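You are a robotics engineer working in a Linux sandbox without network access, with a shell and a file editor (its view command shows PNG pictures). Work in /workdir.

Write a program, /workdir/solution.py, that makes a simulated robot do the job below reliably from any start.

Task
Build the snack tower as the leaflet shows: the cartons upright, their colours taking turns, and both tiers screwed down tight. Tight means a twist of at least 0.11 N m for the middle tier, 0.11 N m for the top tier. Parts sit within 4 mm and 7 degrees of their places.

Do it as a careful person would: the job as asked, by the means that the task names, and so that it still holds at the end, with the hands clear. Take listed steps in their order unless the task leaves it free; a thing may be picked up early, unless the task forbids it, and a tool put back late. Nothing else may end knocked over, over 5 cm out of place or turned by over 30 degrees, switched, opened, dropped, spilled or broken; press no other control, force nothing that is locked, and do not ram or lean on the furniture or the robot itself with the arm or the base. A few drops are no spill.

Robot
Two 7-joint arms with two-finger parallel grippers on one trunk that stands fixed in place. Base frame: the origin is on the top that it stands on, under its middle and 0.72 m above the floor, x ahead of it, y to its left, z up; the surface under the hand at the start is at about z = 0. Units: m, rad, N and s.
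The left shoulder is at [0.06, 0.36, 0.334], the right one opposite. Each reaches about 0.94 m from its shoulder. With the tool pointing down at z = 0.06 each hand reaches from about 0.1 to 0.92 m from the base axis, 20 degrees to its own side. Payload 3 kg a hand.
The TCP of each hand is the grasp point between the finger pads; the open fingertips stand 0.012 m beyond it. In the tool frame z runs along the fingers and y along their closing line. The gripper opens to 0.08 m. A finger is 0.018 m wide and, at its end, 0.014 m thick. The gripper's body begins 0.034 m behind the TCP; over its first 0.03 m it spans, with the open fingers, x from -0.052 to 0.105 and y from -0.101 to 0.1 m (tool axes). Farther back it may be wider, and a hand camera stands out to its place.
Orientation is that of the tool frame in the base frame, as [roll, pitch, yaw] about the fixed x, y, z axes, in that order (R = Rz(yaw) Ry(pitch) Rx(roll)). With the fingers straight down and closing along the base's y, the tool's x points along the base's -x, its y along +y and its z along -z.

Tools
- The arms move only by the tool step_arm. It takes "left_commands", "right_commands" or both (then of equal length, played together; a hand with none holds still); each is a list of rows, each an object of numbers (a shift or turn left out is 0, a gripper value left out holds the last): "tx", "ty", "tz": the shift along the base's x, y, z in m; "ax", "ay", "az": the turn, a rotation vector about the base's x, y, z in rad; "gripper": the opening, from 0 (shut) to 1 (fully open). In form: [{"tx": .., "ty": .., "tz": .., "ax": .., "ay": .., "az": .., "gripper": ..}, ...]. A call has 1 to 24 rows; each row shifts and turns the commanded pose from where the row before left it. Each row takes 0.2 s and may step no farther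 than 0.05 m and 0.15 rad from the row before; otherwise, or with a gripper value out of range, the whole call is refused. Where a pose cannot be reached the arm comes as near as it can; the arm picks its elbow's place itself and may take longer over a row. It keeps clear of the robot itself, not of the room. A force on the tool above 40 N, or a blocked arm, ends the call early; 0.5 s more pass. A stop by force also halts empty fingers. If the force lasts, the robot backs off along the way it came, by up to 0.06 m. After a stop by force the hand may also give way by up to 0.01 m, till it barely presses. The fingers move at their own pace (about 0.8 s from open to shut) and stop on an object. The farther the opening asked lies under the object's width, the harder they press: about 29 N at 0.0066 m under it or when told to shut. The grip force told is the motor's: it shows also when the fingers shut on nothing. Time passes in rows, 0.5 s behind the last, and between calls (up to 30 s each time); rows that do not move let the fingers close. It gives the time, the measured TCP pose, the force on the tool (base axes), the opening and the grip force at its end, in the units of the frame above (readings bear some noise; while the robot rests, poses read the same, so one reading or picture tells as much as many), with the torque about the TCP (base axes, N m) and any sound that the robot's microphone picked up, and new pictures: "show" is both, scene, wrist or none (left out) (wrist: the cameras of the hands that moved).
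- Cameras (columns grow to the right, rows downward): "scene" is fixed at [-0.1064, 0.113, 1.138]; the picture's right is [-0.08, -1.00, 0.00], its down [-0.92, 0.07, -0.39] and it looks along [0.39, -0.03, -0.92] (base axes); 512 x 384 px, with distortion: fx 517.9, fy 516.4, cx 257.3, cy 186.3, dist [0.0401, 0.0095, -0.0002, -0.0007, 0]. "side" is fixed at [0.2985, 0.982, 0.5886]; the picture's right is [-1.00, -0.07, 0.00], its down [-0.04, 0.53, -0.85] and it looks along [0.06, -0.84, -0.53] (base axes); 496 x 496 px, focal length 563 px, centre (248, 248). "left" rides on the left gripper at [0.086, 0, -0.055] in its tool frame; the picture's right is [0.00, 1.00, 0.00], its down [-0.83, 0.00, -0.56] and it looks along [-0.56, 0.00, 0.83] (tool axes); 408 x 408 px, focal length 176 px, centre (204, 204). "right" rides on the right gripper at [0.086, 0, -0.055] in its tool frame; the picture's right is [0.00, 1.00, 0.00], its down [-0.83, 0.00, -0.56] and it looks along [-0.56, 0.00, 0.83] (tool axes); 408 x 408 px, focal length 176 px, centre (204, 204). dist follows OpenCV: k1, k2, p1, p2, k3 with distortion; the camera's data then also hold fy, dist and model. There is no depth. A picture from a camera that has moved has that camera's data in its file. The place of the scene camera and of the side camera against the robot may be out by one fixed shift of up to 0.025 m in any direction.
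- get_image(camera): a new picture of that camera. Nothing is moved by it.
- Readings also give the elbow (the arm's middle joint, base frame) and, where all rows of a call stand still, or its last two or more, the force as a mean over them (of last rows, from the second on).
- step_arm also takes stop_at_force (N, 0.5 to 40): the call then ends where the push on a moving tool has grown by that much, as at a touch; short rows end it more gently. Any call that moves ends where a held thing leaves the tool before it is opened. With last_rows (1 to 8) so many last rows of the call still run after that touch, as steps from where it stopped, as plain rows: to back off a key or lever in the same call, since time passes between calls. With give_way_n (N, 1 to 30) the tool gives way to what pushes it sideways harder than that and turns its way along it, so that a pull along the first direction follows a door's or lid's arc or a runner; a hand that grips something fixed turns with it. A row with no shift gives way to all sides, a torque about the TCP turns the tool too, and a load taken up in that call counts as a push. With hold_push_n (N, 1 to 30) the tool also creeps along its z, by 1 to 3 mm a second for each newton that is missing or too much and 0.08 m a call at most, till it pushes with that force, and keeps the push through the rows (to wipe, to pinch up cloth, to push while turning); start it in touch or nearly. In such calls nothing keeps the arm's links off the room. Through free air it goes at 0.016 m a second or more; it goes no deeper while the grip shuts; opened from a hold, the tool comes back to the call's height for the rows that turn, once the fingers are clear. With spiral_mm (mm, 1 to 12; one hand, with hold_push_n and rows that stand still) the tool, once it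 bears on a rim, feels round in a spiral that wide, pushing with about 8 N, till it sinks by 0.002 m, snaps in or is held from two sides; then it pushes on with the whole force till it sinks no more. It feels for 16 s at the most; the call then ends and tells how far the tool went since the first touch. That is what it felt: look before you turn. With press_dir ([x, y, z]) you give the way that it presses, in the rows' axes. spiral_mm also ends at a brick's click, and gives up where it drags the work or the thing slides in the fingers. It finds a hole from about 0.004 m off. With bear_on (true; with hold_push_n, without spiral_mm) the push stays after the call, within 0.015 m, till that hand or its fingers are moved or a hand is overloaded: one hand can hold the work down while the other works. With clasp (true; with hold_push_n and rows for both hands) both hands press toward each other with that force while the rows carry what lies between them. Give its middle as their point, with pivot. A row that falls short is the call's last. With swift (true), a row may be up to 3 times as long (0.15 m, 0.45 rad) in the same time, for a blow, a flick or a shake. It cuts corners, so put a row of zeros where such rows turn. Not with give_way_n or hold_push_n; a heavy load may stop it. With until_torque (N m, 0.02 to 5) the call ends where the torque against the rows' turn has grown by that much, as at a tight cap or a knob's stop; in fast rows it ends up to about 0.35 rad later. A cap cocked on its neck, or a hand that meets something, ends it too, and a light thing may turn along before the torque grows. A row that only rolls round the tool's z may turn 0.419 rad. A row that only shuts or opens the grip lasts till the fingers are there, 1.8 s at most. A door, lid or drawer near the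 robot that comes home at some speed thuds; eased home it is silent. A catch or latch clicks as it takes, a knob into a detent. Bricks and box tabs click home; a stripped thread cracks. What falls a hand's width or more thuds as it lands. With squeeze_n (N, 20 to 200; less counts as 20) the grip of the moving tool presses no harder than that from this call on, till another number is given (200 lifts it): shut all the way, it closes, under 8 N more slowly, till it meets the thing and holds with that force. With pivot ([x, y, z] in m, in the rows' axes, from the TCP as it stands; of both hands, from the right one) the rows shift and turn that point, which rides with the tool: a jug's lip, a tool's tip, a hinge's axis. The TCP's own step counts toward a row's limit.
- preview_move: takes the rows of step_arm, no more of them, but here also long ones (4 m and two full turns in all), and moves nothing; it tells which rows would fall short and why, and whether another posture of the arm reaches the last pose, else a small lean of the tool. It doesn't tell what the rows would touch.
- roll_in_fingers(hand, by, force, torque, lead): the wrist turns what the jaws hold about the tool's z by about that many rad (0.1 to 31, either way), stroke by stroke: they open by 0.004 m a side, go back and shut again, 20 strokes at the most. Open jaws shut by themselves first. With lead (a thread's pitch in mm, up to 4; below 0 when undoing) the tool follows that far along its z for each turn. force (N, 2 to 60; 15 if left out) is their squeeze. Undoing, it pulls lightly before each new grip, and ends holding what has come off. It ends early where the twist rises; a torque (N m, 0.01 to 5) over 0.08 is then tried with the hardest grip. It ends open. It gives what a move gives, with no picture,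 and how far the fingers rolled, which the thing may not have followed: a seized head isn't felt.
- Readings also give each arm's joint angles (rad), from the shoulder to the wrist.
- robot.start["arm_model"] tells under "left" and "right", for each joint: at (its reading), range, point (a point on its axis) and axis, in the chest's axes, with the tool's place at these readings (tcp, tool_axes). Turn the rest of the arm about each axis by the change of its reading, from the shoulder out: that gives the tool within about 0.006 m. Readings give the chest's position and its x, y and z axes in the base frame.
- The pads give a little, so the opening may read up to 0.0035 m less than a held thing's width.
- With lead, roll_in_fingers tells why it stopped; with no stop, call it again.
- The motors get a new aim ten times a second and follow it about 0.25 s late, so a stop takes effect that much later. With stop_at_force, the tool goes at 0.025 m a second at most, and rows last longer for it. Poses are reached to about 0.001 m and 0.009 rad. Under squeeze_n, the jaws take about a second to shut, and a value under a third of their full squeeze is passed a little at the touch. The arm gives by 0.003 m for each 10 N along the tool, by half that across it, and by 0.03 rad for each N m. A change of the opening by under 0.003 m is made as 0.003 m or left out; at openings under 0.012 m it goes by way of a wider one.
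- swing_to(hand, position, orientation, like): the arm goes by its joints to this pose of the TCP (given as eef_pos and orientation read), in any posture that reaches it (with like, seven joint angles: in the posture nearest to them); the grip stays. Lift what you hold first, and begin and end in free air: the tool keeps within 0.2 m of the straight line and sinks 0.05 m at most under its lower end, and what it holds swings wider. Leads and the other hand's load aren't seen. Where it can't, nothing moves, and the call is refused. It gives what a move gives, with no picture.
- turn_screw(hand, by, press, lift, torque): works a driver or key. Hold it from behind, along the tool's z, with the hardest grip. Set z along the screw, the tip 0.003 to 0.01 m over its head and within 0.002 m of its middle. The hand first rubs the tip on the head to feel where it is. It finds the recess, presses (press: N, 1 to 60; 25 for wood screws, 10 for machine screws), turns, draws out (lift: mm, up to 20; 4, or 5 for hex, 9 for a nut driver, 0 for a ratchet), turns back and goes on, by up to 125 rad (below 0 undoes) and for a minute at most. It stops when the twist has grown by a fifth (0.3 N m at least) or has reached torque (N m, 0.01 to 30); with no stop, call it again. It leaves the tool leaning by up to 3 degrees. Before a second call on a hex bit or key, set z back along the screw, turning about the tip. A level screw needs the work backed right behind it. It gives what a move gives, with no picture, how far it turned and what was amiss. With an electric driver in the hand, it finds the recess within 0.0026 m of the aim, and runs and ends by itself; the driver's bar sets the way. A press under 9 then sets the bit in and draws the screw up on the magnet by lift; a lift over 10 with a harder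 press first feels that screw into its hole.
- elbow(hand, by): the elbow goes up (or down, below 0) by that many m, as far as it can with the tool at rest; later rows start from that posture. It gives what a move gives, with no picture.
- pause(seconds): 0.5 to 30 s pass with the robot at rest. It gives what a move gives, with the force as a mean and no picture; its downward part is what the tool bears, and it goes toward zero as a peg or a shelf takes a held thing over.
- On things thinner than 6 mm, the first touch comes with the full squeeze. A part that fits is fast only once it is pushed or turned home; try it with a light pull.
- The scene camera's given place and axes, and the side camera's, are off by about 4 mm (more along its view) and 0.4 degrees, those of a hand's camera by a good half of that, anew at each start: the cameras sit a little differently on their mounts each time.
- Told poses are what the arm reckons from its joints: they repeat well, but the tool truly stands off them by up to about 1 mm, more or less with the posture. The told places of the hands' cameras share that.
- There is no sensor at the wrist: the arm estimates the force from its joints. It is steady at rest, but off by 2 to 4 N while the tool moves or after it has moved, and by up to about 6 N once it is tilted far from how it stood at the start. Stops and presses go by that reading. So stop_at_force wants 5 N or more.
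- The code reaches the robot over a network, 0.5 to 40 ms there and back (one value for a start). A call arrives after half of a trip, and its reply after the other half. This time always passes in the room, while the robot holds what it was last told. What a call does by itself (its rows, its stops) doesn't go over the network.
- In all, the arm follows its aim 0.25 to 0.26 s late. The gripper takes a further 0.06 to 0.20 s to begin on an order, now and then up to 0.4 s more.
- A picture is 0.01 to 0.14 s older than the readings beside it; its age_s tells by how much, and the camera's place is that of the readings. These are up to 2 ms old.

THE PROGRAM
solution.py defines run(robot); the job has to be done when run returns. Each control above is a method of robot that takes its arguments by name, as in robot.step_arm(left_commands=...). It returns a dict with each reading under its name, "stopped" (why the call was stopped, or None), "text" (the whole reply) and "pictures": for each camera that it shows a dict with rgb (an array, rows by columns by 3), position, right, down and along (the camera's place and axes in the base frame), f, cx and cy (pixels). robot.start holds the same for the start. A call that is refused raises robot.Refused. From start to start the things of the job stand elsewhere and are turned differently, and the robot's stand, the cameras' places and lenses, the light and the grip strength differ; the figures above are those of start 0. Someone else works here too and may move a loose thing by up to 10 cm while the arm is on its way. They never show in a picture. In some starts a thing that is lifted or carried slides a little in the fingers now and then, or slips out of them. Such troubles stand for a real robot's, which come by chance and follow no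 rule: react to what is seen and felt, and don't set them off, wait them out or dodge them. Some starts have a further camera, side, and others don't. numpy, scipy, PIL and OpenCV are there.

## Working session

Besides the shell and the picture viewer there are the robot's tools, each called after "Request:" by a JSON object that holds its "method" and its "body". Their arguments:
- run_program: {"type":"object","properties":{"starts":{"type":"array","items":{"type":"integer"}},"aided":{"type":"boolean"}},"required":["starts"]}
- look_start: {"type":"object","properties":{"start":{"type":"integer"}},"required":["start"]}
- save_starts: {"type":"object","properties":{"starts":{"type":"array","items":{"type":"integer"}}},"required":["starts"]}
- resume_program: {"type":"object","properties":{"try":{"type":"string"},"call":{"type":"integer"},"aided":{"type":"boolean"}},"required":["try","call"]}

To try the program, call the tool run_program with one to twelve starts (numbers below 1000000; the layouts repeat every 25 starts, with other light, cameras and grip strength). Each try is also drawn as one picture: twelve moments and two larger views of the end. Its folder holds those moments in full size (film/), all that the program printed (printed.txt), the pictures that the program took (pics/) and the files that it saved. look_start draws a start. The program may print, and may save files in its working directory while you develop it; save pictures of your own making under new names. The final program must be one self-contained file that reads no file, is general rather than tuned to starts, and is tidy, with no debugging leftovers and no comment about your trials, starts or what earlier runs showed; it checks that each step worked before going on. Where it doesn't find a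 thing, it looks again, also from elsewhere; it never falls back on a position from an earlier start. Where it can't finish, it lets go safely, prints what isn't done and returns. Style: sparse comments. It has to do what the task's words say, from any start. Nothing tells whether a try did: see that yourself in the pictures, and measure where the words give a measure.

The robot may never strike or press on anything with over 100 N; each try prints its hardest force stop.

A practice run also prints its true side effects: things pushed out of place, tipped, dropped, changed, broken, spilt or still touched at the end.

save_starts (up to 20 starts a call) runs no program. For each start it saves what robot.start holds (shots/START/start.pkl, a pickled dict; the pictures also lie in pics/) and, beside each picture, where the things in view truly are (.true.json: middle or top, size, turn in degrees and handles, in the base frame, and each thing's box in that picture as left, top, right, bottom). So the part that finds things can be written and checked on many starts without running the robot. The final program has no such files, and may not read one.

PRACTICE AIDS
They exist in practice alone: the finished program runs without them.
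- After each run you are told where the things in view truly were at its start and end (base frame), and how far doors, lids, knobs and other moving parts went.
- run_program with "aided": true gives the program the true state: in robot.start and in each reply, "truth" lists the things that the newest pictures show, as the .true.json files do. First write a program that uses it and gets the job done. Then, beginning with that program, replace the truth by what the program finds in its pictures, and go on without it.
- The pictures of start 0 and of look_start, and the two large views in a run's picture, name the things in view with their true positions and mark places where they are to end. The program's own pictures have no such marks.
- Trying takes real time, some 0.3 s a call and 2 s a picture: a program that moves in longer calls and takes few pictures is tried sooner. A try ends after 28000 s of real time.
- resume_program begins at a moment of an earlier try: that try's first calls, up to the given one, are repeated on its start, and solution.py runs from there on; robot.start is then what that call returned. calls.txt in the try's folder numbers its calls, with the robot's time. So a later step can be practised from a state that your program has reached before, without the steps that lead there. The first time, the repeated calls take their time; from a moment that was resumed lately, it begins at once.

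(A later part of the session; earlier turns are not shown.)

```bash
cd /workdir && cat src/s4_find.py; cat hooks.py; cat build.py; cat mkexp.py; cat lg.sh
```

```text
# ---------------------------------------------------------------- finding things

CELL = 0.003
GRID_X, GRID_Y = np.arange(0.0, 0.72, CELL), np.arange(-0.78, 0.80, CELL)
LEVEL = spread_of((0.02, 0.02, 0.0004), (0.003, 0.003, 0.4))
NEARLY_LEVEL = spread_of((0.02, 0.02, 0.003), (0.04, 0.04, 0.4))
HUES = {'red': (-10, 14, 0.42), 'pink': (-55, -10, 0.25), 'teal': (130, 197, 0.27), 'yellow': (36, 60, 0.56),
        'orange': (4, 26, 0.56)}


class Thing:
    def __init__(self, kind, T, quality=1.0, views=()):
        self.kind, self.shape, self.T, self.quality = kind, SHAPES[kind], T, quality
        self.views, self.doubted, self.seated, self.tight = list(views), False, False, False
        self.right_way_up, self.times_set_aside, self.false_alarms = 0.0, 0, 0

    @property
    def solids(self):
        return moved(self.shape.solids, self.T)


def solids_of(things):
    return join(*[thing.solids for thing in things])


def hidden(view, points, solids):
    eye = pos(view.T)
    enter, leave = ray_spans(eye, points - eye, join(solids, view.blockers))
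    return ((enter < leave) & (leave > 0) & (enter < 0.99)).any(1)


def best_views(views, point, count, solids=join()):
    """The views that show a point largest."""
    sizes = []
    for view in views:
        pixel, depth = view.project(point[None])
        sizes.append(1 / depth[0] if view.shows(pixel)[0] and not hidden(view, point[None], solids)[0] else 0)
    sizes = np.array(sizes) / [norm(pos(view.T) - point) for view in views]
    return [views[k] for k in np.argsort(-sizes)[:count] if sizes[k] > 0]


def cover(view, solids):
    """A mask of the pixels that solids take up."""
    mask = np.zeros(view.rgb.shape[:2], np.uint8)
    n = sphere_points(40)
    for s in solids:
        corner = np.sign(n) if not s['round'] else np.c_[unit(n[:, :2]), np.sign(n[:, 2])]
        pixels, depth = view.project(apply(s['T'], corner * s['half'] + n * s['grow'] * 1.06))
        if (depth > 0.02).sum() > 3:
            cv2.fillConvexPoly(mask, cv2.convexHull(np.round(pixels[depth > 0.02]).astype(np.int32)), 1)
    return mask > 0


def unblocked(view):
    mask = ~cover(view, view.blockers)
    mask[BODY_ROW:] = False
    return mask


def on_plane(view, image, z, xs=GRID_X, ys=GRID_Y):
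    """A picture laid on a level plane; zero where it doesn't reach."""
    K = np.array([[view.f, 0, view.centre[0]], [0, view.f, view.centre[1]], [0, 0, 1]])
    plane = np.stack([(0, ys[1] - ys[0], 0), (xs[1] - xs[0], 0, 0), (xs[0], ys[0], z) - pos(view.T)], 1)
    flat = cv2.warpPerspective(image, K @ axes(view.T).T @ plane, (len(ys), len(xs)),
                               flags=cv2.INTER_LINEAR | cv2.WARP_INVERSE_MAP)
    x, y = xs[:, None] - view.T[0, 3], ys - view.T[1, 3]
    flat[(x * x + y * y > 0.42 ** 2) | (x * view.T[0, 2] + y * view.T[1, 2] < (view.T[2, 3] - z) * view.T[2, 2])] = 0
    return flat


def outline_matches(kind, views, others, height, yaws, owners=(0,), count=3):
    """Level poses at which the upper edges of some of a shape's solids show up best."""
    shape = SHAPES[kind]
    e = shape.edges[np.isin(shape.edges['owner'], owners) & ((shape.edges['a'] + shape.edges['b'])[:, 2] > 0.9)]
    e = e[dot(e['a'], e['p']) > 0] if kind == 'hoop' else e
    e = e[::max(1, len(e) // 48)]
    ways = around(16)[:, :2, 0]
    steps, seen = np.zeros((8, len(GRID_X), len(GRID_Y)), np.float32), 0.7
    for view in views:
        tone = np.log(view.rgb + 10) @ np.float32(TONES[shape.solids['paint'][owners[0]]])
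        valid = np.float32(unblocked(view) & ~cover(view, others))
        tone, valid = cv2.split(on_plane(view, np.dstack([tone, valid]), height + e['p'][0, 2]))
        valid = cv2.erode(np.float32(valid > 0.99), np.ones((3, 3)))
        slope = [cv2.Sobel(tone, cv2.CV_32F, 1 - k, k) * valid / 3 for k in (1, 0)]
        steps += np.clip(-np.tensordot(np.float32(ways[:8]), slope, 1), -1, 1)
        seen = seen + valid
    pad = int(shape.radius / CELL) + 2
    steps = np.pad(np.concatenate([steps, -steps]) / seen, ((0, 0), (pad, pad), (pad, pad)))
    scores = np.zeros((len(yaws), len(GRID_X), len(GRID_Y)), np.float32)
    for score, yaw in zip(scores, yaws):
        cells = np.round(apply(rz(yaw), e['p']) / CELL).astype(int) + pad
        for (i, j, _), k in zip(cells, (apply(rz(yaw), e['a'] + e['b'])[:, :2] @ ways.T).argmax(1)):
            score += steps[k, i:i + len(GRID_X), j:j + len(GRID_Y)]
    poses = []
    for _ in range(count):
        k, i, j = np.unravel_index(scores.argmax(), scores.shape)
        poses.append(at(GRID_X[i], GRID_Y[j], height) @ rz(yaws[k]))
        scores[:, max(i - 5, 0):i + 6, max(j - 5, 0):j + 6] = -1e9
    return poses


def best_fit(kind, poses, views, others, windows=(4, 2.5, 1.5), weight=LOOSE, count=5):
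    things = []
    for T in poses:
        near = views if SHAPES[kind].radius > 0.15 else best_views(views, pos(T), count)
        things.append(Thing(kind, *fit_pose(SHAPES[kind], T, near, others, windows, weight=weight), near))
    return max(things, key=lambda thing: thing.quality)


def mean_tone(views, paint, points, apart_from=join()):
    total, count = 0.0, 1e-6
    for view in views:
        pixels = view.project(points)[0]
        valid = view.shows(pixels) & (lookup(np.float32(cover(view, apart_from)), pixels) == 0)
        total = total + np.log(lookup(view.rgb, pixels) + 10) @ TONES[paint] * valid
        count = count + valid
    return total / count + np.zeros(points.shape[:-1])


def with_best_heading(thing):
    """The pose turned so that the pockets, holes or bow lie where the views show them."""
    if thing.kind == 'hoop':
        paint, wall = 'purple', thing.solids[:-1]
        marks = np.stack(mesh(np.linspace(-0.024, 0.024, 13), [-0.086, -0.091], [0.011, 0.016]), 1)
    else:
        paint, wall, e = 'brown', join(), thing.shape.edges
        e = e[(thing.shape.solids['paint'][e['owner']] == paint) & ((e['a'] + e['b'])[:, 2] > 0.9)]
        marks = e['p'] - 0.001 * (e['a'] + e['b'])
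    poses = thing.T @ around(180)
    scores = mean_tone(thing.views, paint, apply(poses, marks), wall).mean(1)
    return thing.T if thing.kind == 'hoop' and scores.max() < 0.6 else poses[scores.argmax()]


def find_round(kind, views, others):
    weight = LEVEL if kind == 'base' else NEARLY_LEVEL
    found = []
    for T in outline_matches(kind, views, others, 0 if kind == 'base' else BOARD, [0], range(24 if kind == 'hoop' else 1)):
        thing = Thing(kind, T, views=best_views(views, pos(T), 5))
        for windows in ((4, 2.5), (2.5, 1.5, 1.5)):
            thing = best_fit(kind, [with_best_heading(thing)], views, others, windows, weight)
        found.append(thing)
        if thing.quality > 0.6:
            break
    return max(found, key=lambda thing: thing.quality)


def find_straight(kind, views, others):
    if kind == 'holder':
        poses = outline_matches(kind, views, others, BOARD, np.arange(-30, 31, 2) * DEG, (1, 2, 3), 8)
        return best_fit(kind, poses, views, others, weight=LEVEL)
    yaws = [0] if kind == 'side table' else np.arange(-21, 22, 1.5) * DEG
    return best_fit(kind, outline_matches(kind, views, others, 0, yaws), views, others, (9, 5, 2.5), LEVEL)


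def paint_masks(view):
    hue, saturation, value = cv2.split(cv2.cvtColor(view.rgb, cv2.COLOR_RGB2HSV))
    return {paint: ((hue - low) % 360 < high - low) & (saturation > least) & (value * saturation > 20)
            for paint, (low, high, least) in HUES.items()}


def paint_volume(paint, views, others):
    """On a grid over the table: positive where all views show this paint, negative where one looks through."""
    heights = np.arange(0, 0.135, CELL)
    images, rough = [], 0
    for view in views:
        masks = paint_masks(view)
        own = cv2.morphologyEx(np.uint8(masks[paint]), cv2.MORPH_CLOSE, np.ones((5, 5)))
        own[cover(view, grown(others[others['paint'] == paint], 0.002))] = 0
        unsure = np.uint8(np.any(list(masks.values()), 0) | cover(view, others[others['paint'] == 'beige']))
        for contour in cv2.findContours(own, cv2.RETR_EXTERNAL, cv2.CHAIN_APPROX_SIMPLE)[0]:
            cv2.fillPoly(own, [contour], 1)
            cv2.fillConvexPoly(unsure, cv2.convexHull(contour), 1)
        unsure = cv2.morphologyEx(unsure, cv2.MORPH_CLOSE, np.ones((9, 9))) | cv2.dilate(own, np.ones((5, 5)))
        images.append(np.float32(np.dstack([own, (1 - own) * (1 - 0.9 * unsure)]) * unblocked(view)[..., None]))
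        rough = rough + np.array([on_plane(view, images[-1], z, GRID_X[::2], GRID_Y[::2]) for z in heights[3::3]])
    likely = np.argwhere((rough[..., 0] > 1.5) & (rough[..., 0] > 2 * rough[..., 1]))[:, 1:] * 2
    if not len(likely):
        return np.zeros((1, 1, 1), np.float32), np.zeros(3)
    low, high = np.maximum(likely.min(0) - 16, 0), likely.max(0) + 16
    xs, ys = GRID_X[low[0]:high[0]], GRID_Y[low[1]:high[1]]
    votes = np.stack([sum(on_plane(view, image, z, xs, ys) for view, image in zip(views, images)) for z in heights], 2)
    volume = np.maximum((votes[..., 0] - 3 * votes[..., 1] - 0.7) / (votes.sum(-1) + 1), -0.6)
    return volume, np.array([xs[0], ys[0], 0])


def in_volume(volume, corner, points):
    cells = np.round((points - corner) / CELL).astype(int)
    inside = ((cells >= 0) & (cells < volume.shape)).all(-1)
    return np.where(inside, volume[tuple(np.moveaxis(cells * inside[..., None], -1, 0))], -0.6)


def carve(volume, corner, solids):
    cells = np.argwhere(volume > -0.3)
    points = cells * CELL + corner
    for k in range(len(solids)):
        inside = norm(nearest_in(solids[k:k + 1], points) - points) <= solids['grow'][k] + 1e-9
        volume[tuple(cells[inside].T)] = -0.3


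def carton_guesses(size, volume, corner, seed, count=4):
    """Poses near a seed at which a box takes in most of the paint."""
    poses = np.array([rz(yaw) @ ry(tip) @ rz(roll) for tip in np.arange(0, 91, 15) * DEG
                      for yaw in np.linspace(0, 2 * np.pi, int(23 * np.sin(tip)) + 1, endpoint=False)
                      for roll in np.arange(0, 180, 15) * DEG if tip < 1.5 or yaw < 3.1])
    grid = np.stack(mesh([-0.4, 0, 0.4], [-0.33, 0.33], [-0.44, -0.15, 0.15, 0.44]), 1) * size
    moves = np.vstack([np.zeros(3), np.eye(3), -np.eye(3)])
    centres = np.tile(seed, (len(poses), 1))
    first = np.stack(mesh([-0.22, 0, 0.22], [0], np.linspace(-0.36, 0.36, 5)), 1) * size
    for shifts, keep in ((first, 500), (moves * 0.005, 300), (moves * 0.004, 200), (moves * 0.003, 100), (moves * 0.002, 100)):
        tried = centres[:, None] + apply(poses, shifts)
        scores = in_volume(volume, corner, tried[:, :, None] + apply(poses, grid)[:, None]).mean(2)
        rise = np.abs(poses[:, None, 2, :3])
        scores += 0.06 * (rise.max(2) > 0.99) - np.clip(5 * np.abs(tried[..., 2] - rise @ size / 2 - 0.004), 0.02, 0.08)
        order = np.argsort(-scores.max(1))[:keep]
        poses, centres = poses[order], tried[order, scores[order].argmax(1)]
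    guesses = []
    for T, score in zip(placed(poses, centres), scores.max(1)[order]):
        if score > 0 and all(np.abs(np.diag(axes(T).T @ axes(G))).min() < 0.93 or norm(pos(T) - pos(G)) > 0.012
                             for G in guesses[:count]):
            guesses.append(T)
    return guesses[:count]


def lollipop_guesses(head, views, count=3):
    """Poses with the stick along the brightest lines that leave a head."""
    yaw, tip = mesh(np.arange(0, 360, 3) * DEG, np.array([0, 40, 55, 63, 70, 76, 82, 89, 96, 104]) * DEG)
    poses = at(*head) @ rz(yaw) @ ry(tip)
    sticks = apply(poses, -np.linspace(0.026, STICK - 0.004, 8)[:, None] * UP)
    scores = np.zeros(len(poses))
    for view in views:
        aside = 0.0045 * unit(cross(poses[:, None, :3, 2], sticks - pos(view.T)))
        left, middle, right = mean_tone([view], 'white', np.stack([sticks - aside, sticks, sticks + aside]))
        scores += np.clip(middle - np.maximum(left, right), 0, 1).mean(1)
    guesses = []
    for _ in range(count):
        guesses.append(poses[scores.argmax()])
        scores[poses[:, :3, 2] @ guesses[-1][:3, 2] > 0.95] = -1
    return guesses


def find_painted(kind, wanted, views, others):
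    """Up to so many cartons or lollipops of a kind, apart from those among the other solids."""
    volume, corner = paint_volume('orange' if kind == 'lollipop' else kind, views, others)
    carve(volume, corner, others[others['paint'] != 'brown'])
    found = []
    for _ in range(wanted + 5):
        smooth = ndimage.uniform_filter(volume, 4 if kind == 'lollipop' else 6, mode='constant')
        if smooth.max() < 0.05 or sum(thing.quality > 0.55 for thing in found) >= wanted:
            break
        seed = np.array(np.unravel_index(smooth.argmax(), smooth.shape)) * CELL + corner - CELL / 2
        if kind == 'lollipop':
            guesses = lollipop_guesses(seed, best_views(views, seed, 5))
        else:
            guesses = carton_guesses(CARTONS[kind], volume, corner, seed)
        taken = ball(seed, 0.018)
        if guesses:
            thing = best_fit(kind, guesses, views, join(others, solids_of(found)), (5, 3, 2))
            core = thing.shape.solids[0]
            inside = in_volume(volume, corner, apply(thing.T, sphere_points(60) * (0.9 * core['half'] + 0.5 * core['grow'])))
            thing.quality *= np.clip(0.6 + 1.3 * inside.mean(), 0, 1)
            if thing.quality > 0.3 and clearance(thing.solids[None], solids_of(found))[0] > -0.004:
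                found.append(thing)
                taken = join(ball(seed, 0.008), grown(thing.solids, 0.002))
        carve(volume, corner, taken)
    return sorted(found, key=lambda thing: -thing.quality)[:wanted]


def print_evidence(carton, views, others):
    """Positive where the pale disc of the print lies toward the carton's -z, as on an upright one."""
    size, total = CARTONS[carton.kind], 0.0
    for view in views:
        toward = (pos(view.T) - pos(carton.T)) @ axes(carton.T)
        spots = np.stack(mesh([-0.2, 0, 0.2], [np.sign(toward[1]) / 2], [0.11, 0.16, 0.21, 0.26]), 1) * size
        spots = apply(carton.T, np.vstack([spots, spots * (1, 1, -1)]))
        shown = (view.shows(view.project(spots)[0]) & ~hidden(view, spots, others)).reshape(2, -1).all(0)
        upper, lower = mean_tone([view], carton.kind, spots).reshape(2, -1)
        total += (np.clip(upper - lower, -1, 1) * shown).mean() * max(abs(unit(toward)[1]) - 0.12, 0) * 0.25 / norm(toward)
    return total


# ---- development hooks
import os as _os, time as _time, pickle as _pickle, traceback as _tb
np.set_printoptions(precision=4, suppress=True, linewidth=200)
_f = open('out.txt', 'w'); _J = []; _N = [0, 0]; _T0 = _time.time()
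def _log(*a):
    _f.write(' '.join(map(str, a)) + '\n'); _f.flush()
def _mm(v): return '(' + ' '.join(f'{x*1000:.1f}' for x in v[:3]) + ('|' + ' '.join(f'{x/DEG:.1f}' for x in v[3:]) if len(v) > 3 else '') + ')'
def _centre(t): return apply(t.T, np.array([{'base': (0, 0, .062), 'middle': (0, 0, .039), 'top': (0, 0, .0175), 'hoop': (0, -.0066, .011), 'lollipop': (0, 0, -.0275)}.get(t.kind, (0, 0, 0))], float))[0]
def _err(t):
    c = [g for g in (_J[0].arms.reading.get('truth') or []) if t.kind in g['name'] and 'centre' in g]
    if not c: return ''
    g = min(c, key=lambda g: norm(_centre(t) - g['centre'])); return f"err{_mm(_centre(t) - g['centre'])} tilt {lean(t.T)/DEG:.1f}/{g.get('tilt')}"
def _wrap(cls, name, before=None, after=None):
    old = getattr(cls, name)
    def new(self, *a, **k):
        t0 = _time.process_time(); m = before(self, *a, **k) if before else None
        r = old(self, *a, **k)
        if after: after(self, r, m, _time.process_time() - t0, *a, **k)
        return r
    setattr(cls, name, new)
def _call(self, r, m, dt, name, **k):
    _N[0] += 1; R = self.reading
    if name == 'get_image': return
    h = k.get('hand') or ('left' if 'left_commands' in k else 'right')
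    if name == 'swing_to': x = f"dq {np.abs(self.q(h) - k['like']).max():.2f} e{_mm(pos(self.told(h)) - k['position'])} q{self.q(h).round(1)}"
    elif name == 'step_arm':
        rows = k[h + '_commands']; w = np.array([sum(r_.get(n, 0) for r_ in rows) for n in ('tx', 'ty', 'tz', 'ax', 'ay', 'az')])
        x = f"n{len(rows)} " + (f"g{rows[0]['gripper']*80:.1f}" if 'gripper' in rows[0] else f"by{_mm(w)}") + f" e{_mm(offset(self.told(h), nudged(m[h], w)))} F{R[h + '_ft_force']} Tz {R[h + '_torque'][2]}"
    else: x = str(k) + str(R[h + '_torque'])
    _log(f"   {_N[0]} {R['time_s']} {name[:4]} {h[0]} {x} z{R[h+'_eef_pos'][2]*1000:.1f} w{self.width(h)*1000:.1f}", ('STOP ' + r[10:70]) if r else '')
_wrap(Arms, 'call', lambda s, *a, **k: {h: s.told(h) for h in HANDS}, _call)
def _pic(self, r, m, dt, hand):
    _N[1] += 1; r[1].n = _N[1]
    _pickle.dump(dict(pic=r[0], hand=hand, state={k: v for k, v in self.reading.items() if k != 'pictures'}, blockers=r[1].blockers, skew=self.skew[hand]), open(f'v{_N[1]}.pkl', 'wb'))
_wrap(Arms, 'picture', None, _pic)
def _snap(tag):
    j = _J[0]
    _pickle.dump(dict(things=[dict({k: v for k, v in vars(t).items() if k not in ('views', 'shape')}, views=[v.n for v in t.views], held=t is j.held) for t in j.scene.things], skew=j.arms.skew, hold=j.hold, grasp=j.grasp, hand=j.hand, mishaps=j.scene.mishaps, q={h: j.arms.q(h) for h in HANDS}), open(f'{tag}.pkl', 'wb'))
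def _look(self, r, m, dt, target=None):
    o = [f'  look v{r.n} {dt:.1f}s']
    if self.held: o.append(f"hold q{self.held.quality:.2f} {_mm(offset(self.hold @ self.grasp['T'], np.eye(4)))} {_err(self.held)};")
    if target: o.append(f"{target.kind} q{target.quality:.2f} d{_mm(offset(target.T, m))} {_err(target)};")
    o += [f'DOUBT {t.kind}{pos(t.T).round(2)}' for t in self.scene.things if t.doubted]
    _log(*o); _snap(f's{r.n}')
_wrap(Job, 'look', lambda s, target=None: target and target.T, _look)
def _mv(m): return 'None' if not m else f"{m.purpose} {m.thing.kind}{pos(m.thing.T).round(3)} lean {lean(m.thing.T)/DEG:.0f} -> {pos(m.end.T).round(3)} lean {lean(m.end.T)/DEG:.0f} {m.end.hand} cost {m.cost:.1f} w{m.end.grasp['width']*1000:.0f} tilt " + (f"{180-lean(m.start.tool)/DEG:.0f}/" if not isinstance(m.start, InHand) else '') + f"{180-lean(m.end.tool)/DEG:.0f}"
_wrap(Scene, 'next_move', None, lambda s, r, m, dt: _log('MOVE', _mv(r), f'[{dt:.1f}s] real {_time.time()-_T0:.0f}'))
_wrap(Job, 'plan_put', None, lambda s, r, m, dt, *a, **k: _log(' PUT', _mv(r), f'[{dt:.1f}s]'))
_wrap(Scene, 'find_missing', lambda s, *a, **k: list(s.things), lambda s, r, m, dt, *a, **k: (_log(f' FOUND [{dt:.1f}s]', *[f'{t.kind}{pos(t.T).round(2)} q{t.quality:.2f}' + ' seated' * t.seated for t in s.things if t not in m], 'missing', s.missing()), _snap(f'f{_N[1]}')))
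_wrap(Scene, 'try_seat', lambda s, t: t.T, lambda s, r, m, dt, t: t.seated and _log(' SEATED', t.kind, _mm(offset(m, t.T))))
_adv = Job.advance
def _advance(self):
    if _os.path.exists('/workdir/STOP') or _time.time() - _T0 > _LIMIT: raise RuntimeError('dev time limit')
    try: return _adv(self)
    except Setback as e: _log('SETBACK', e); raise
Job.advance = _advance
_wrap(Job, '__init__', lambda s, r: _J.append(s))
_run = run
def run(robot):
    try: _run(robot)
    except Exception: _log('CRASH', _tb.format_exc()); print('CRASH', _tb.format_exc()[-300:])
    _snap('end'); _log('END', [t.kind for t in _J[0].scene.tower()], f'real {_time.time()-_T0:.0f} cpu {_time.process_time():.0f}')
def _restore(robot, run, tag):
    j = Job(robot); d = _pickle.load(open(f'/workdir/runs/{run}/{tag}.pkl', 'rb'))
    for t in d['things']:
        th = Thing(t['kind'], t['T']); th.__dict__.update({k: v for k, v in t.items() if k != 'held'}); th.views = []; j.scene.things.append(th)
        if t['held']: j.held = th
    j.arms.skew, j.hold, j.settled_hold, j.grasp, j.hand = d['skew'], d['hold'], d['hold'], d['grasp'], d['hand']
    for h in HANDS: j.arms.picture(h)
    return j
def _tr(j, name): return [(t['centre'], t.get('tilt'), t.get('yaw'), t.get('foot_top_z')) for t in j.arms.reading['truth'] if name in t['name']]
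import glob,sys
s=''.join(open(f).read() for f in sorted(glob.glob('/workdir/src/s[0-9]*.py')))
if len(sys.argv)>1: s+=open('/workdir/hooks.py').read()+f'_LIMIT = {sys.argv[1]}\n'
open('/workdir/solution.py','w').write(s); compile(s,'solution.py','exec'); print(len(s.splitlines()),'lines')
import glob,sys
s=''.join(open(f).read() for f in sorted(glob.glob('/workdir/src/s[0-9]*.py')))+open('/workdir/hooks.py').read()+'_LIMIT = 3000\n'+sys.stdin.read()
open('/workdir/solution.py','w').write(s); compile(s,'solution.py','exec')
#!/bin/bash
# lg.sh run [pattern to start from] [n lines] [v]
f=runs/$1/out.txt
if [ "$4" = v ]; then sed -n "/${2:-.}/,\$p" $f | cut -c1-200 | head -${3:-60}; else sed -n "/${2:-.}/,\$p" $f | grep -v '^   ' | cut -c1-200 | head -${3:-60}; fi
```

```bash
cd /workdir && cat src/s1_geom.py; cat mock.py; cat ed.py; cat dev.py util.py
```

```text
"""Builds the snack tower: big cartons, hoop, middle tier, small cartons, top tier, lollipops."""
import copy
import itertools
from collections import namedtuple

import cv2
import numpy as np
from scipy import ndimage
from scipy.spatial.transform import Rotation

# ---------------------------------------------------------------- geometry

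DEG = np.pi / 180
UP = np.array([0.0, 0.0, 1.0])
DOWN = np.diag([-1.0, 1.0, -1.0, 1.0])


def turn(axis, angle):
    angle = np.asarray(angle, float)
    i, j = (axis + 1) % 3, (axis + 2) % 3
    T = np.zeros(angle.shape + (4, 4))
    T[..., axis, axis] = T[..., 3, 3] = 1
    T[..., i, i] = T[..., j, j] = np.cos(angle)
    T[..., j, i] = np.sin(angle)
    T[..., i, j] = -T[..., j, i]
    return T


def rx(angle):
    return turn(0, angle)


def ry(angle):
    return turn(1, angle)


def rz(angle):
    return turn(2, angle)


def at(x=0.0, y=0.0, z=0.0):
    p = np.stack(np.broadcast_arrays(x, y, z), -1)
    T = np.zeros(p.shape[:-1] + (4, 4)) + np.eye(4)
    T[..., :3, 3] = p
    return T


def pos(T):
    return T[..., :3, 3]


def axes(T):
    return T[..., :3, :3]


def placed(T, p):
    T = T.copy()
    T[..., :3, 3] = p
    return T


def inv(T):
    return np.linalg.inv(T)


def apply(T, points):
    return points @ axes(T).swapaxes(-1, -2) + pos(T)[..., None, :]


def norm(v):
    return np.sqrt(np.einsum('...i,...i', v, v))


def unit(v):
    return v / np.maximum(norm(v), 1e-12)[..., None]


def dot(a, b):
    return np.einsum('...i,...i', a, b)


def cross(a, b):
    return a[..., [1, 2, 0]] * b[..., [2, 0, 1]] - a[..., [2, 0, 1]] * b[..., [1, 2, 0]]


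def offset(goal, start):
    """Shift and rotation vector, in base axes, from one pose to another."""
    spin = Rotation.from_matrix(axes(goal) @ axes(start).swapaxes(-1, -2)).as_rotvec()
    return np.concatenate([pos(goal) - pos(start), spin], -1)


def nudged(T, step):
    out = placed(T, pos(T) + step[:3])
    out[:3, :3] = Rotation.from_rotvec(step[3:]).as_matrix() @ axes(T)
    return out


def heading(T):
    return np.arctan2(T[..., 1, 0], T[..., 0, 0])


def lean(T):
    return np.arccos(np.clip(T[..., 2, 2], -1, 1))


def raised(T, by):
    return at(z=by) @ T


def level(T):
    return at(*pos(T)) @ rz(heading(T))


def mesh(*ranges):
    return [g.ravel() for g in np.meshgrid(*ranges, indexing='ij')]


# A solid is a box or a z-cylinder with these half sizes, grown by a radius.
SOLID = np.dtype([('T', float, (4, 4)), ('half', float, 3), ('round', bool), ('grow', float), ('paint', 'U6')])


def box(T, size, paint=''):
    T = T.reshape(-1, 4, 4)
    s = np.zeros(len(T), SOLID)
    s['T'], s['half'], s['paint'] = T, np.array(size) / 2, paint
    return s


def block(x, y, z, paint=''):
    return box(at(np.mean(x), np.mean(y), np.mean(z)), (np.ptp(x), np.ptp(y), np.ptp(z)), paint)


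def drum(radius, low, high, paint='', T=np.eye(4)):
    s = box(T @ at(z=(low + high) / 2), (2 * radius, 2 * radius, high - low), paint)
    s['round'] = True
    return s


def ball(centre, radius, paint=''):
    s = box(at(*centre), (0, 0, 0), paint)
    s['grow'] = radius
    return s


def join(*solids):
    return np.concatenate(solids, -1) if solids else np.zeros(0, SOLID)


def moved(solids, T):
    out = np.broadcast_to(solids, T.shape[:-2] + solids.shape[-1:]).copy()
    out['T'] = T[..., None, :, :] @ solids['T']
    return out


def grown(solids, by):
    out = solids.copy()
    out['grow'] += by
    return out


def nearest_in(s, points):
    R, half = axes(s['T']), s['half']
    p = ((points - pos(s['T']))[:, None] @ R)[:, 0]
    q = np.clip(p, -half, half)
    scale = np.minimum(1, half[:, 0] / np.maximum(norm(p[:, :2]), 1e-9))
    q[:, :2] = np.where(s['round'][:, None], p[:, :2] * scale[:, None], q[:, :2])
    return (R @ q[..., None])[..., 0] + pos(s['T'])


def extent(s, directions):
    local, half = np.abs(directions @ axes(s['T'])), s['half'][:, None]
    flat = np.where(s['round'][:, None], half[..., 0] * norm(local[..., :2]), dot(local[..., :2], half[..., :2]))
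    return flat + local[..., 2] * half[..., 2] + s['grow'][:, None]


def gaps(a, b):
    """Lower bounds on the distances of pairs of solids, by separating axes."""
    p = pos(a['T'])
    for _ in range(2):
        q = nearest_in(b, p)
        p = nearest_in(a, q)
    u, v = axes(a['T']).swapaxes(1, 2), axes(b['T']).swapaxes(1, 2)
    crossed = cross(u[:, :, None], v[:, None]).reshape(-1, 9, 3)
    n = unit(np.concatenate([u, v, crossed, (p - q)[:, None], (p - nearest_in(b, p))[:, None]], 1) + 1e-9 * UP)
    return (np.abs(dot(n, (pos(a['T']) - pos(b['T']))[:, None])) - extent(a, n) - extent(b, n)).max(1)


def clearance(bodies, others, limit=0.02):
    """For each row of solids, its least distance to the others, up to a limit."""
    out = np.full(len(bodies), float(limit))
    flat = bodies.ravel()
    if len(flat) == 0 or len(others) == 0:
        return out
    centres, radii = pos(flat['T']), norm(flat['half']) + flat['grow']
    spans, middles = extent(others, np.eye(3)[None]) + limit, pos(others['T'])
    low, high = (centres - radii[:, None]).min(0), (centres + radii[:, None]).max(0)
    own = extent(flat, np.eye(3)[None])
    pairs = [(np.flatnonzero((np.abs(centres - middles[k]) < own + spans[k]).all(1)), k)
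             for k in np.flatnonzero(((middles + spans > low) & (middles - spans < high)).all(1))]
    if not any(len(i) for i, _ in pairs):
        return out
    i, k = np.concatenate([i for i, _ in pairs]), np.concatenate([np.full(len(i), k) for i, k in pairs])
    row = i // bodies.shape[1]
    apart = norm(centres[i] - nearest_in(others[k], centres[i])) - others['grow'][k]
    np.minimum.at(out, row, apart - (flat['half'].min(1) + flat['grow'])[i])
    unsure = (apart - radii[i] < out[row] - 1e-9) & (out[row] > -0.004)
    if unsure.any():
        np.minimum.at(out, row[unsure], gaps(flat[i[unsure]], others[k[unsure]]))
    return out


def ray_spans(origin, directions, s):
    """Where rays (rows) enter and leave solids (columns); entry > exit is a miss."""
    R, half = axes(s['T']), s['half'] + s['grow'][:, None]
    o = ((origin - pos(s['T']))[:, None] @ R)[:, 0]
    d = (directions @ R).swapaxes(0, 1) + 1e-12
    a, b = (-half - o) / d, (half - o) / d
    enter, leave = np.minimum(a, b).max(2), np.maximum(a, b).min(2)
    is_ball = ~s['half'].any(1)
    curved = s['round'] | is_ball
    keep = np.stack([curved, curved, is_ball], 1)[curved]
    o, d = o[curved] * keep, d[:, curved] * keep
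    middle = -dot(o, d) / dot(d, d)
    square = middle ** 2 - (dot(o, o) - half[curved, 0] ** 2) / dot(d, d)
    root = np.sign(square) * np.sqrt(np.abs(square))
    enter[:, curved] = np.maximum(enter[:, curved], middle - root)
    leave[:, curved] = np.minimum(leave[:, curved], middle + root)
    return enter, leave
"""mock.py layout [trouble seed]: kinematic stand-in for the simulator; log in runs/m<layout>/out.txt"""
import glob, sys, os, pickle, time
S=int(sys.argv[1]); SEED=int(sys.argv[2]) if len(sys.argv)>2 else 0
d=f'/workdir/runs/m{S}'; os.system(f'rm -rf {d}; mkdir -p {d}'); os.chdir(d)
exec(''.join(open(f).read() for f in sorted(glob.glob('/workdir/src/s[0-9]*.py')))+open('/workdir/hooks.py').read()+'_LIMIT=500\n')
RGB=dict(red=(160,45,45),teal=(30,120,115),pink=(205,105,160),yellow=(205,170,40),purple=(105,55,150),orange=(200,75,35),brown=(55,42,35),beige=(165,158,145),white=(215,215,215),wood=(165,125,85),paper=(205,203,195),plain=(110,70,40),gold=(170,135,45),table=(62,64,67))
class Mock:
    class Refused(Exception): pass
    def __init__(s):
        s.w=Scene(); s.w.things=[Thing(k,T) for k,T in pickle.load(open(f'/workdir/worlds/{S}.pkl','rb'))]
        st=pickle.load(open(f'/workdir/shots/{S}/start.pkl','rb')); s.q={h:np.array(st[h+'_joint angles']) for h in HANDS}; s.wd={h:.08 for h in HANDS}
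        s.held=None; s.t=0; s.rng=np.random.default_rng(SEED); s.notes=[]; s.start=s.reply(); s.moves=1
        for t in s.w.things: t.turned=0
    def note(s,m):
        _log('MOCK',m)
        if m not in s.notes: s.notes.append(m)
    def reply(s,stopped=None):
        s.t+=1; r=dict(time_s=s.t,stopped=stopped,text='',truth=[dict(name=t.kind,centre=_centre(t),tilt=round(lean(t.T)/DEG)) for t in s.w.things])
        for h in HANDS:
            T=tool_at(h,s.q[h]); r.update({h+'_eef_pos':pos(T).tolist(),h+'_orientation':Rotation.from_matrix(axes(T)).as_euler('xyz').tolist(),h+'_ft_force':[0,0,0],h+'_torque':[0,0,s.tq if hasattr(s,'tq') else 0],h+'_width':s.wd[h],h+'_joint angles':s.q[h].tolist(),h+'_gripper_force':0})
        return r
    def get_image(s,camera):
        T=tool_at(camera,s.q[camera]); C=T@MOUNT; eye=pos(C); v,u=np.mgrid[:408,:408]; D=np.stack([(u-203.5)/176,(v-203.5)/176,0*u+1.],-1)@axes(C).T
        Z=np.where(D[...,2]<0,-(eye[2]+.0005)/np.minimum(D[...,2],-1e-6),9.); im=np.zeros((408,408,3))+RGB['table']; im[Z>1.2]=(170,172,168)
        for kind,sol in [(t.kind,t.solids) for t in s.w.things]+[('hand',moved(hand_solids(s.wd[camera])[:7],T))]:
            for k in range(len(sol)):
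                o=sol[k]; c=apply(inv(C)@o['T'],np.stack(mesh(*[[-1,1]]*3),1)*(o['half']+o['grow']))
                if c[:,2].max()<.005: continue
                px=c[:,:2]/np.maximum(c[:,2:],.002)*176+204; a=np.clip(px.min(0)-1,0,408).astype(int); b=np.clip(px.max(0)+2,0,408).astype(int); sl=slice(a[1],b[1]),slice(a[0],b[0]); d=D[sl].reshape(-1,3)
                if not len(d): continue
                en,lv=[x[:,0] for x in ray_spans(eye,d,sol[k:k+1])]; hit=(en<lv)&(en>0)&(en<Z[sl].ravel()+.003*(o['half'][2]<.0002 and o['round']))
                p=apply(inv(o['T']),eye+d[hit]*en[hit,None]); n=np.eye(3)[(np.abs(p)-o['half']).argmax(1)]*np.sign(p) if o['half'].any() else unit(p)
                if o['round']: n=np.where((np.abs(p[:,2])>o['half'][2]-1e-6)[:,None],UP*np.sign(p[:,2:]),unit(p*(1,1,0)))
                col=np.zeros((len(p),3))+RGB['gold' if kind=='base' and k<2 else o['paint'] or {'lollipop':'orange','hand':'white'}.get(kind,'beige')]
                if kind in CARTONS: col[(np.abs(n[:,1])>.5)&(np.hypot(p[:,0],p[:,2]+.185*CARTONS[kind][2])<.3*CARTONS[kind][0])]=(215,205,185)
                m=hit.reshape(Z[sl].shape); Z[sl][m]=en[hit]; im[sl][m]=col*(.75+.25*n@axes(o['T']).T@(.3,.2,.93))[:,None]
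        im=cv2.GaussianBlur(im,None,.8)+s.rng.normal(0,1.5,im.shape)
        return dict(pictures={camera:dict(rgb=im.clip(0,255).astype(np.uint8),position=eye,right=C[:3,0],down=C[:3,1],along=C[:3,2],f=176,cx=204,cy=204)})
    def goto(s,h,q,pushing=False):
        was=tool_at(h,s.q[h]); s.q[h]=q; T=tool_at(h,q)
        if s.held and s.hh==h: s.held.T=T@s.hold
        A=join(arm_solids(h,q[None],hand_solids(s.wd[h]))[0][8:],*([s.held.solids] if s.held and not s.held.seated and not pushing else []))
        for t in s.w.things:
            if t is not s.held and (c:=clearance(A[None],t.solids,.001)[0])<0:
                if pushing and s.wd[h]==0 and t in s.w.loose(): t.T=at(*pos(T-was)*(1,1,0))@t.T
                elif c<-.0025: s.note(f'HIT {t.kind}')
    def drop(s):
        t,s.held=s.held,None; step=STEP_OF[t.kind]
        if t.seated: return
        for seat in (s.w.carrier(t.kind).T@step.seats):
            e=inv(seat)@t.T
            if norm(pos(e)[:2])<.004 and -.004<e[2,3]<step.release+.004: t.seated=True; t.T=seat@rz(heading(e)); return
        if t.kind=='lollipop': t.T=at(*pos(t.T))@rz(np.arctan2(t.T[1,2],t.T[0,2]))@ry(82*DEG)
        low=t.solids[:1]; gap=low['T'][0,2,3]-extent(low,UP[None,None])[0,0]-s.w.ground(pos(t.T)[None])[0]
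        if gap>.02:
            s.note('FELL '+t.kind)
            for r in np.arange(0,.2,.002):
                p=pos(t.T)*(1,1,0)+rz(s.rng.uniform(0,7))[:3,0]*r; T=at(*p)@at(z=s.w.ground(p[None])[0])@rz(s.rng.uniform(0,7))
                T=T@at(z=CARTONS[t.kind][1]/2)@rx(np.pi/2) if t.kind in CARTONS else T@at(z=HEAD)@ry(82*DEG) if t.kind=='lollipop' else T
                if clearance(moved(t.shape.solids,raised(T,.003))[None],s.w.solids(t))[0]>.001: break
            t.T=T
        else: t.T=raised(t.T,-gap)
    def trouble(s,h):
        if not SEED: return
        if s.held and not s.held.seated and s.rng.random()<.04:
            s.hold=at(s.rng.normal(0,.002),0,s.rng.uniform(0,.004))@ry(s.rng.normal(0,.12)*(1,.4)[s.held.kind not in CARTONS])@s.hold; s.held.T=tool_at(h,s.q[h])@s.hold; s.note('slid '+s.held.kind)
        if s.held and not s.held.seated and s.rng.random()<.025: s.note('slip '+s.held.kind); s.drop(); s.wd[h]=0; return 'the held thing left the tool'
        if s.moves and s.rng.random()<.015:
            t=min(s.w.loose()+s.w.of('base'),key=lambda t:norm(pos(t.T-tool_at(h,s.q[h])))+9*(t is s.held)); grp=s.w.tower() if t.kind=='base' else [t]
            for _ in range(50):
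                M=at(*pos(t.T)+rz(s.rng.uniform(0,7))[:3,0]*s.rng.uniform(.03,.1))@rz(s.rng.normal(0,.2))@at(*-pos(t.T))
                if s.w.ground(pos(M@t.T)[None])==s.w.ground(pos(t.T)[None]) and clearance(moved(solids_of(grp),raised(M,.004))[None],join(s.w.solids(*grp),moved(hand_solids(.08),tool_at(h,s.q[h]))))[0]>.003:
                    for g in grp: g.T=M@g.T
                    s.moves-=1; s.note('moved '+t.kind); break
    def swing_to(s,hand,position,orientation,like):
        for q in np.linspace(s.q[hand],like,8)[1:]: s.goto(hand,q)
        return s.reply(s.trouble(hand))
    def pause(s,seconds): return s.reply()
    def step_arm(s,left_commands=(),right_commands=(),until_torque=None,swift=False,stop_at_force=None,**k):
        s.tq=0
        for h,rows in (('left',left_commands),('right',right_commands)):
            if len(rows)>24: raise s.Refused('too many rows')
            for r in rows:
                w=np.array([r.get(n,0) for n in ('tx','ty','tz','ax','ay','az')],float); T=tool_at(h,s.q[h])
                if norm(w[:3])>.05*(1+2*swift) or norm(w[3:])>(.45 if swift else .419 if not w[:5].any() else .15): raise s.Refused('row too long')
                if s.held and s.held.kind in TIERS and until_torque:
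                    s.held.seated=True
                    if s.held.turned>18.8 and w[5]<0: s.tq=.5; return s.reply('stopped in row 1: the torque')
                    s.held.turned-=w[5]; w[2]=w[5]*.0015/6.283
                q=s.q[h]
                for aim in [nudged(T,w*f) for f in (.25,.5,.75,1,1,1)]: J,e=jacobian(h,q,aim); q=q+J@np.linalg.solve(J.T@J+1e-6*np.eye(6),e)
                if joint_margin(q)<0: s.note('LIMIT'); return s.reply()
                s.goto(h,q,bool(stop_at_force))
                if 'gripper' in r:
                    if r['gripper']>0.05:
                        if s.held and s.hh==h: s.drop()
                        s.wd[h]=r['gripper']*.08
                    elif not s.held:
                        jaw=moved(block((-.004,.004),(-s.wd[h]/2,s.wd[h]/2),(-.002,.008)),T); s.wd[h]=0
                        for t in s.w.of(*STEP_OF):
                            if clearance(jaw[None],t.solids)[0]<0:
                                s.held,s.hh,s.hold=t,h,inv(T)@t.T; s.wd[h]={'hoop':.0038,'middle':.0298,'top':.039,'lollipop':.0197}.get(t.kind) or float(CARTONS[t.kind][np.abs(s.hold[1,:3]).argmax()])
                                if t.kind!='hoop': s.hold[1,3]=0
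        return s.reply()
camera_skew=lambda *a: np.eye(4)
R=Mock(); run(R); L=open('out.txt').read()
print(S,SEED,'left:',[t.kind for t in R.w.loose()],'turned',[round(t.turned) for t in R.w.of(*TIERS)],'calls',R.t,'setbacks',L.count('SETBACK'),'aside',L.count('PUT aside'),'push',L.count('MOVE push'),R.notes,f'{time.time()-_T0:.0f}s')
import glob
def rep(a,b,n=1):
    hits=[f for f in sorted(glob.glob('/workdir/src/s*.py')) if a in open(f).read()]
    assert len(hits)==1,(a,hits)
    s=open(hits[0]).read(); assert n==0 or s.count(a)==n,(a,s.count(a))
    open(hits[0],'w').write(s.replace(a,b))
def between(a,z,b):
    hits=[f for f in sorted(glob.glob('/workdir/src/s*.py')) if a in open(f).read()]
    assert len(hits)==1,(a,hits)
    s=open(hits[0]).read(); assert s.count(a)==1; i=s.index(a); j=s.index(z,i+1) if z else len(s)
    open(hits[0],'w').write(s[:i]+b+s[j:])
import glob, pickle, time, sys, os
from util import save, grid
exec(''.join(open(f).read() for f in sorted(glob.glob('/workdir/src/s[0-9]*.py'))))
np.set_printoptions(precision=4,suppress=True,linewidth=170)
def tool_of(st,h):
    T=at(*st[h+'_eef_pos']); T[:3,:3]=Rotation.from_euler('xyz',st[h+'_orientation']).as_matrix(); return T
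def logviews(path,cal=True):
    out=[]; L=[l for l in pickle.load(open(path+'/log.pkl','rb')) if l['cam'] in('left','right')]
    f=path+'/skew.pkl'
    if not os.path.exists(f): pickle.dump({h:camera_skew([l['pic'] for l in L if l['cam']==h][:6],.08) for h in set(l['cam'] for l in L)},open(f,'wb'))
    sk=pickle.load(open(f,'rb'))
    for l in L:
        h=l['cam']; st=l['state']; o='left' if h=='right' else 'right'
        B=moved(grown(hand_solids(st[h+'_width'])[:6],.002),tool_of(st,h))
        if 'arm_solids' in globals(): B=join(B,arm_solids(o,np.array([st[o+'_joint angles']]),hand_solids(st[o+'_width']))[0])
        v=View(l['pic'],B,sk[h] if cal else np.eye(4)); v.hand=h; v.log=l; v.width=st[h+'_width']; v.skew=sk[h]; out.append(v)
    return out
def orthos(V,z,res=.002,x=(.8,0),y=(.8,-.85)):
    X,Y=np.meshgrid(np.arange(x[0],x[1],-res),np.arange(y[0],y[1],-res),indexing='ij'); P=np.stack([X,Y,X*0+z],-1); A=[]
    for v in V:
        px,d=v.project(P); im=lookup(v.rgb,px); im[~v.shows(px)|((px[...,1]>245)&(np.abs(px[...,0]-204)>60))|(d<.05)]=np.nan; A.append(im)
    A=np.sort(np.array(A),0); n=(~np.isnan(A)).sum(0)
    return np.nan_to_num(np.take_along_axis(A,(n//2)[None].clip(0,len(V)-1),0)[0]).clip(0,255).astype(np.uint8)
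def overlay(v,items,k=3,crop=None,others=None,size=None):
    im=cv2.resize(np.clip(v.rgb,0,255).astype(np.uint8),None,fx=k,fy=k,interpolation=cv2.INTER_CUBIC); P=[]
    for sh,T in items:
        e=open_edges(v,sh,T,join() if others is None else others,most=2000)
        for p,pl in zip(e['pixel'],e['plain']):
            cv2.circle(im,tuple(np.round(((p+.5)*k-.5)*8).astype(int)),5 if k<3 else 8,(0,160,255) if pl else (0,255,0),-1,cv2.LINE_AA,3); P.append(p)
    if crop and P:
        P=np.array(P); c=(P.min(0)+P.max(0))/2; r=np.ptp(P,axis=0).max()/2+crop
        a=np.maximum((c-r)*k,0).astype(int); b=((c+r)*k).astype(int); im=im[a[1]:b[1],a[0]:b[0]]
    if size: s=size/max(im.shape[:2]); im=cv2.resize(im,None,fx=s,fy=s,interpolation=cv2.INTER_AREA if s<1 else cv2.INTER_LINEAR)
    return im
def backp(v,u,w,z):
    d=axes(v.T)@np.r_[(np.array([u,w])-v.centre)/v.f,1]; o=pos(v.T); return o+d*(z-o[2])/d[2]
def tri(*obs):
    A=np.zeros((3,3));b=np.zeros(3)
    for v,u,w in obs:
        d=unit(axes(v.T)@np.r_[(np.array([u,w])-v.centre)/v.f,1]); M=np.eye(3)-np.outer(d,d); A+=M; b+=M@pos(v.T)
    return np.linalg.solve(A,b)
SURVEYS={**{s:f'runs/004_start{s}' for s in range(4)},**{s:f'runs/005_start{s}' for s in(4,5,6,7,9,10,11)},**{s:f'runs/006_start{s}' for s in(8,12,13,14,15,16,17,18,19,20,21,23)}}
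def rv(run,n):
    d=pickle.load(open(f'/workdir/runs/{run}/v{n}.pkl','rb')); v=View(d['pic'],d['blockers'],d['skew']); v.n=n; v.state=d['state']; v.hand=d['hand']; return v
def rs(run,tag):
    d=pickle.load(open(f'/workdir/runs/{run}/{tag if isinstance(tag,str) else "s%d"%tag}.pkl','rb')); sc=Scene(); sc.mishaps=d['mishaps']; C={}; sc.held=None
    for t in d['things']:
        th=Thing.__new__(Thing); th.__dict__.update(t); th.shape=SHAPES[t['kind']]
        for n in t['views']:
            if n not in C: C[n]=rv(run,n); C[n].T=C[n].tool@MOUNT@d['skew'][C[n].hand]
        th.views=[C[n] for n in t['views']]; sc.things.append(th)
        if t['held']: sc.held=th
    sc.d=d; return sc
def show(run,ns,name='a',k=2,size=None,c=3,marks=True):
    ims=[]
    for n in ns:
        v=rv(run,n); sc=rs(run,n) if os.path.exists(f'/workdir/runs/{run}/s{n}.pkl') else Scene()
        ims.append(overlay(v,[(t.shape,t.T) for t in sc.things if t.shape.radius<.15 and (marks is True or t.kind in marks)],k,others=sc.solids() if sc.things else None,size=size))
    save(name,grid(ims,min(c,len(ims))))
import pickle, json, numpy as np, cv2, glob
def load(s): return pickle.load(open(f'/workdir/shots/{s}/start.pkl','rb'))
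def truth(s):
    out={}
    for f in sorted(glob.glob(f'/workdir/shots/{s}/pics/*.true.json')):
        for t in json.load(open(f))['things']:
            out[(t['name'],tuple(t.get('centre',t.get('top',[]))))]=t
    return list(out.values())
def save(n,im,k=1):
    if k!=1: im=cv2.resize(im,None,fx=k,fy=k,interpolation=cv2.INTER_CUBIC)
    cv2.imwrite('/workdir/v/'+n+'.png',im[...,::-1] if im.ndim==3 else im)
def grid(ims,c):
    h=max(i.shape[0] for i in ims); w=max(i.shape[1] for i in ims)
    r=-(-len(ims)//c); o=np.zeros((r*h,c*w,3),np.uint8)
    for k,i in enumerate(ims):
        if i.ndim==2: i=np.dstack([i]*3)
        o[k//c*h:k//c*h+i.shape[0],k%c*w:k%c*w+i.shape[1]]=i
    return o
def camR(p): return np.array([p['right'],p['down'],p['along']],float).T
def back(p,u,v,z=0):
    d=camR(p)@np.array([(u-p['cx'])/p['f'],(v-p['cy'])/p.get('fy',p['f']),1]); o=np.array(p['position'])
    return o+d*(z-o[2])/d[2]
def proj(p,X):
    c=(np.asarray(X)-p['position'])@camR(p); x=c[...,0]/c[...,2]; y=c[...,1]/c[...,2]
    if 'dist' in p:
        r=x*x+y*y; k=1+p['dist'][0]*r+p['dist'][1]*r*r; x=x*k;y=y*k
    uv=np.stack([x*p['f']+p['cx'],y*p.get('fy',p['f'])+p['cy']],-1)
    uv[c[...,2]<=0]=-1e4
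    return uv
def ortho(p,z=0,res=0.004):
    x,y=np.meshgrid(np.arange(1.0,-0.2,-res),np.arange(1.0,-1.1,-res),indexing='ij')
    uv=proj(p,np.stack([x,y,0*x+z],-1)).astype(np.float32)
    return cv2.remap(p['rgb'],uv[...,0]-.5,uv[...,1]-.5,cv2.INTER_LINEAR)
```

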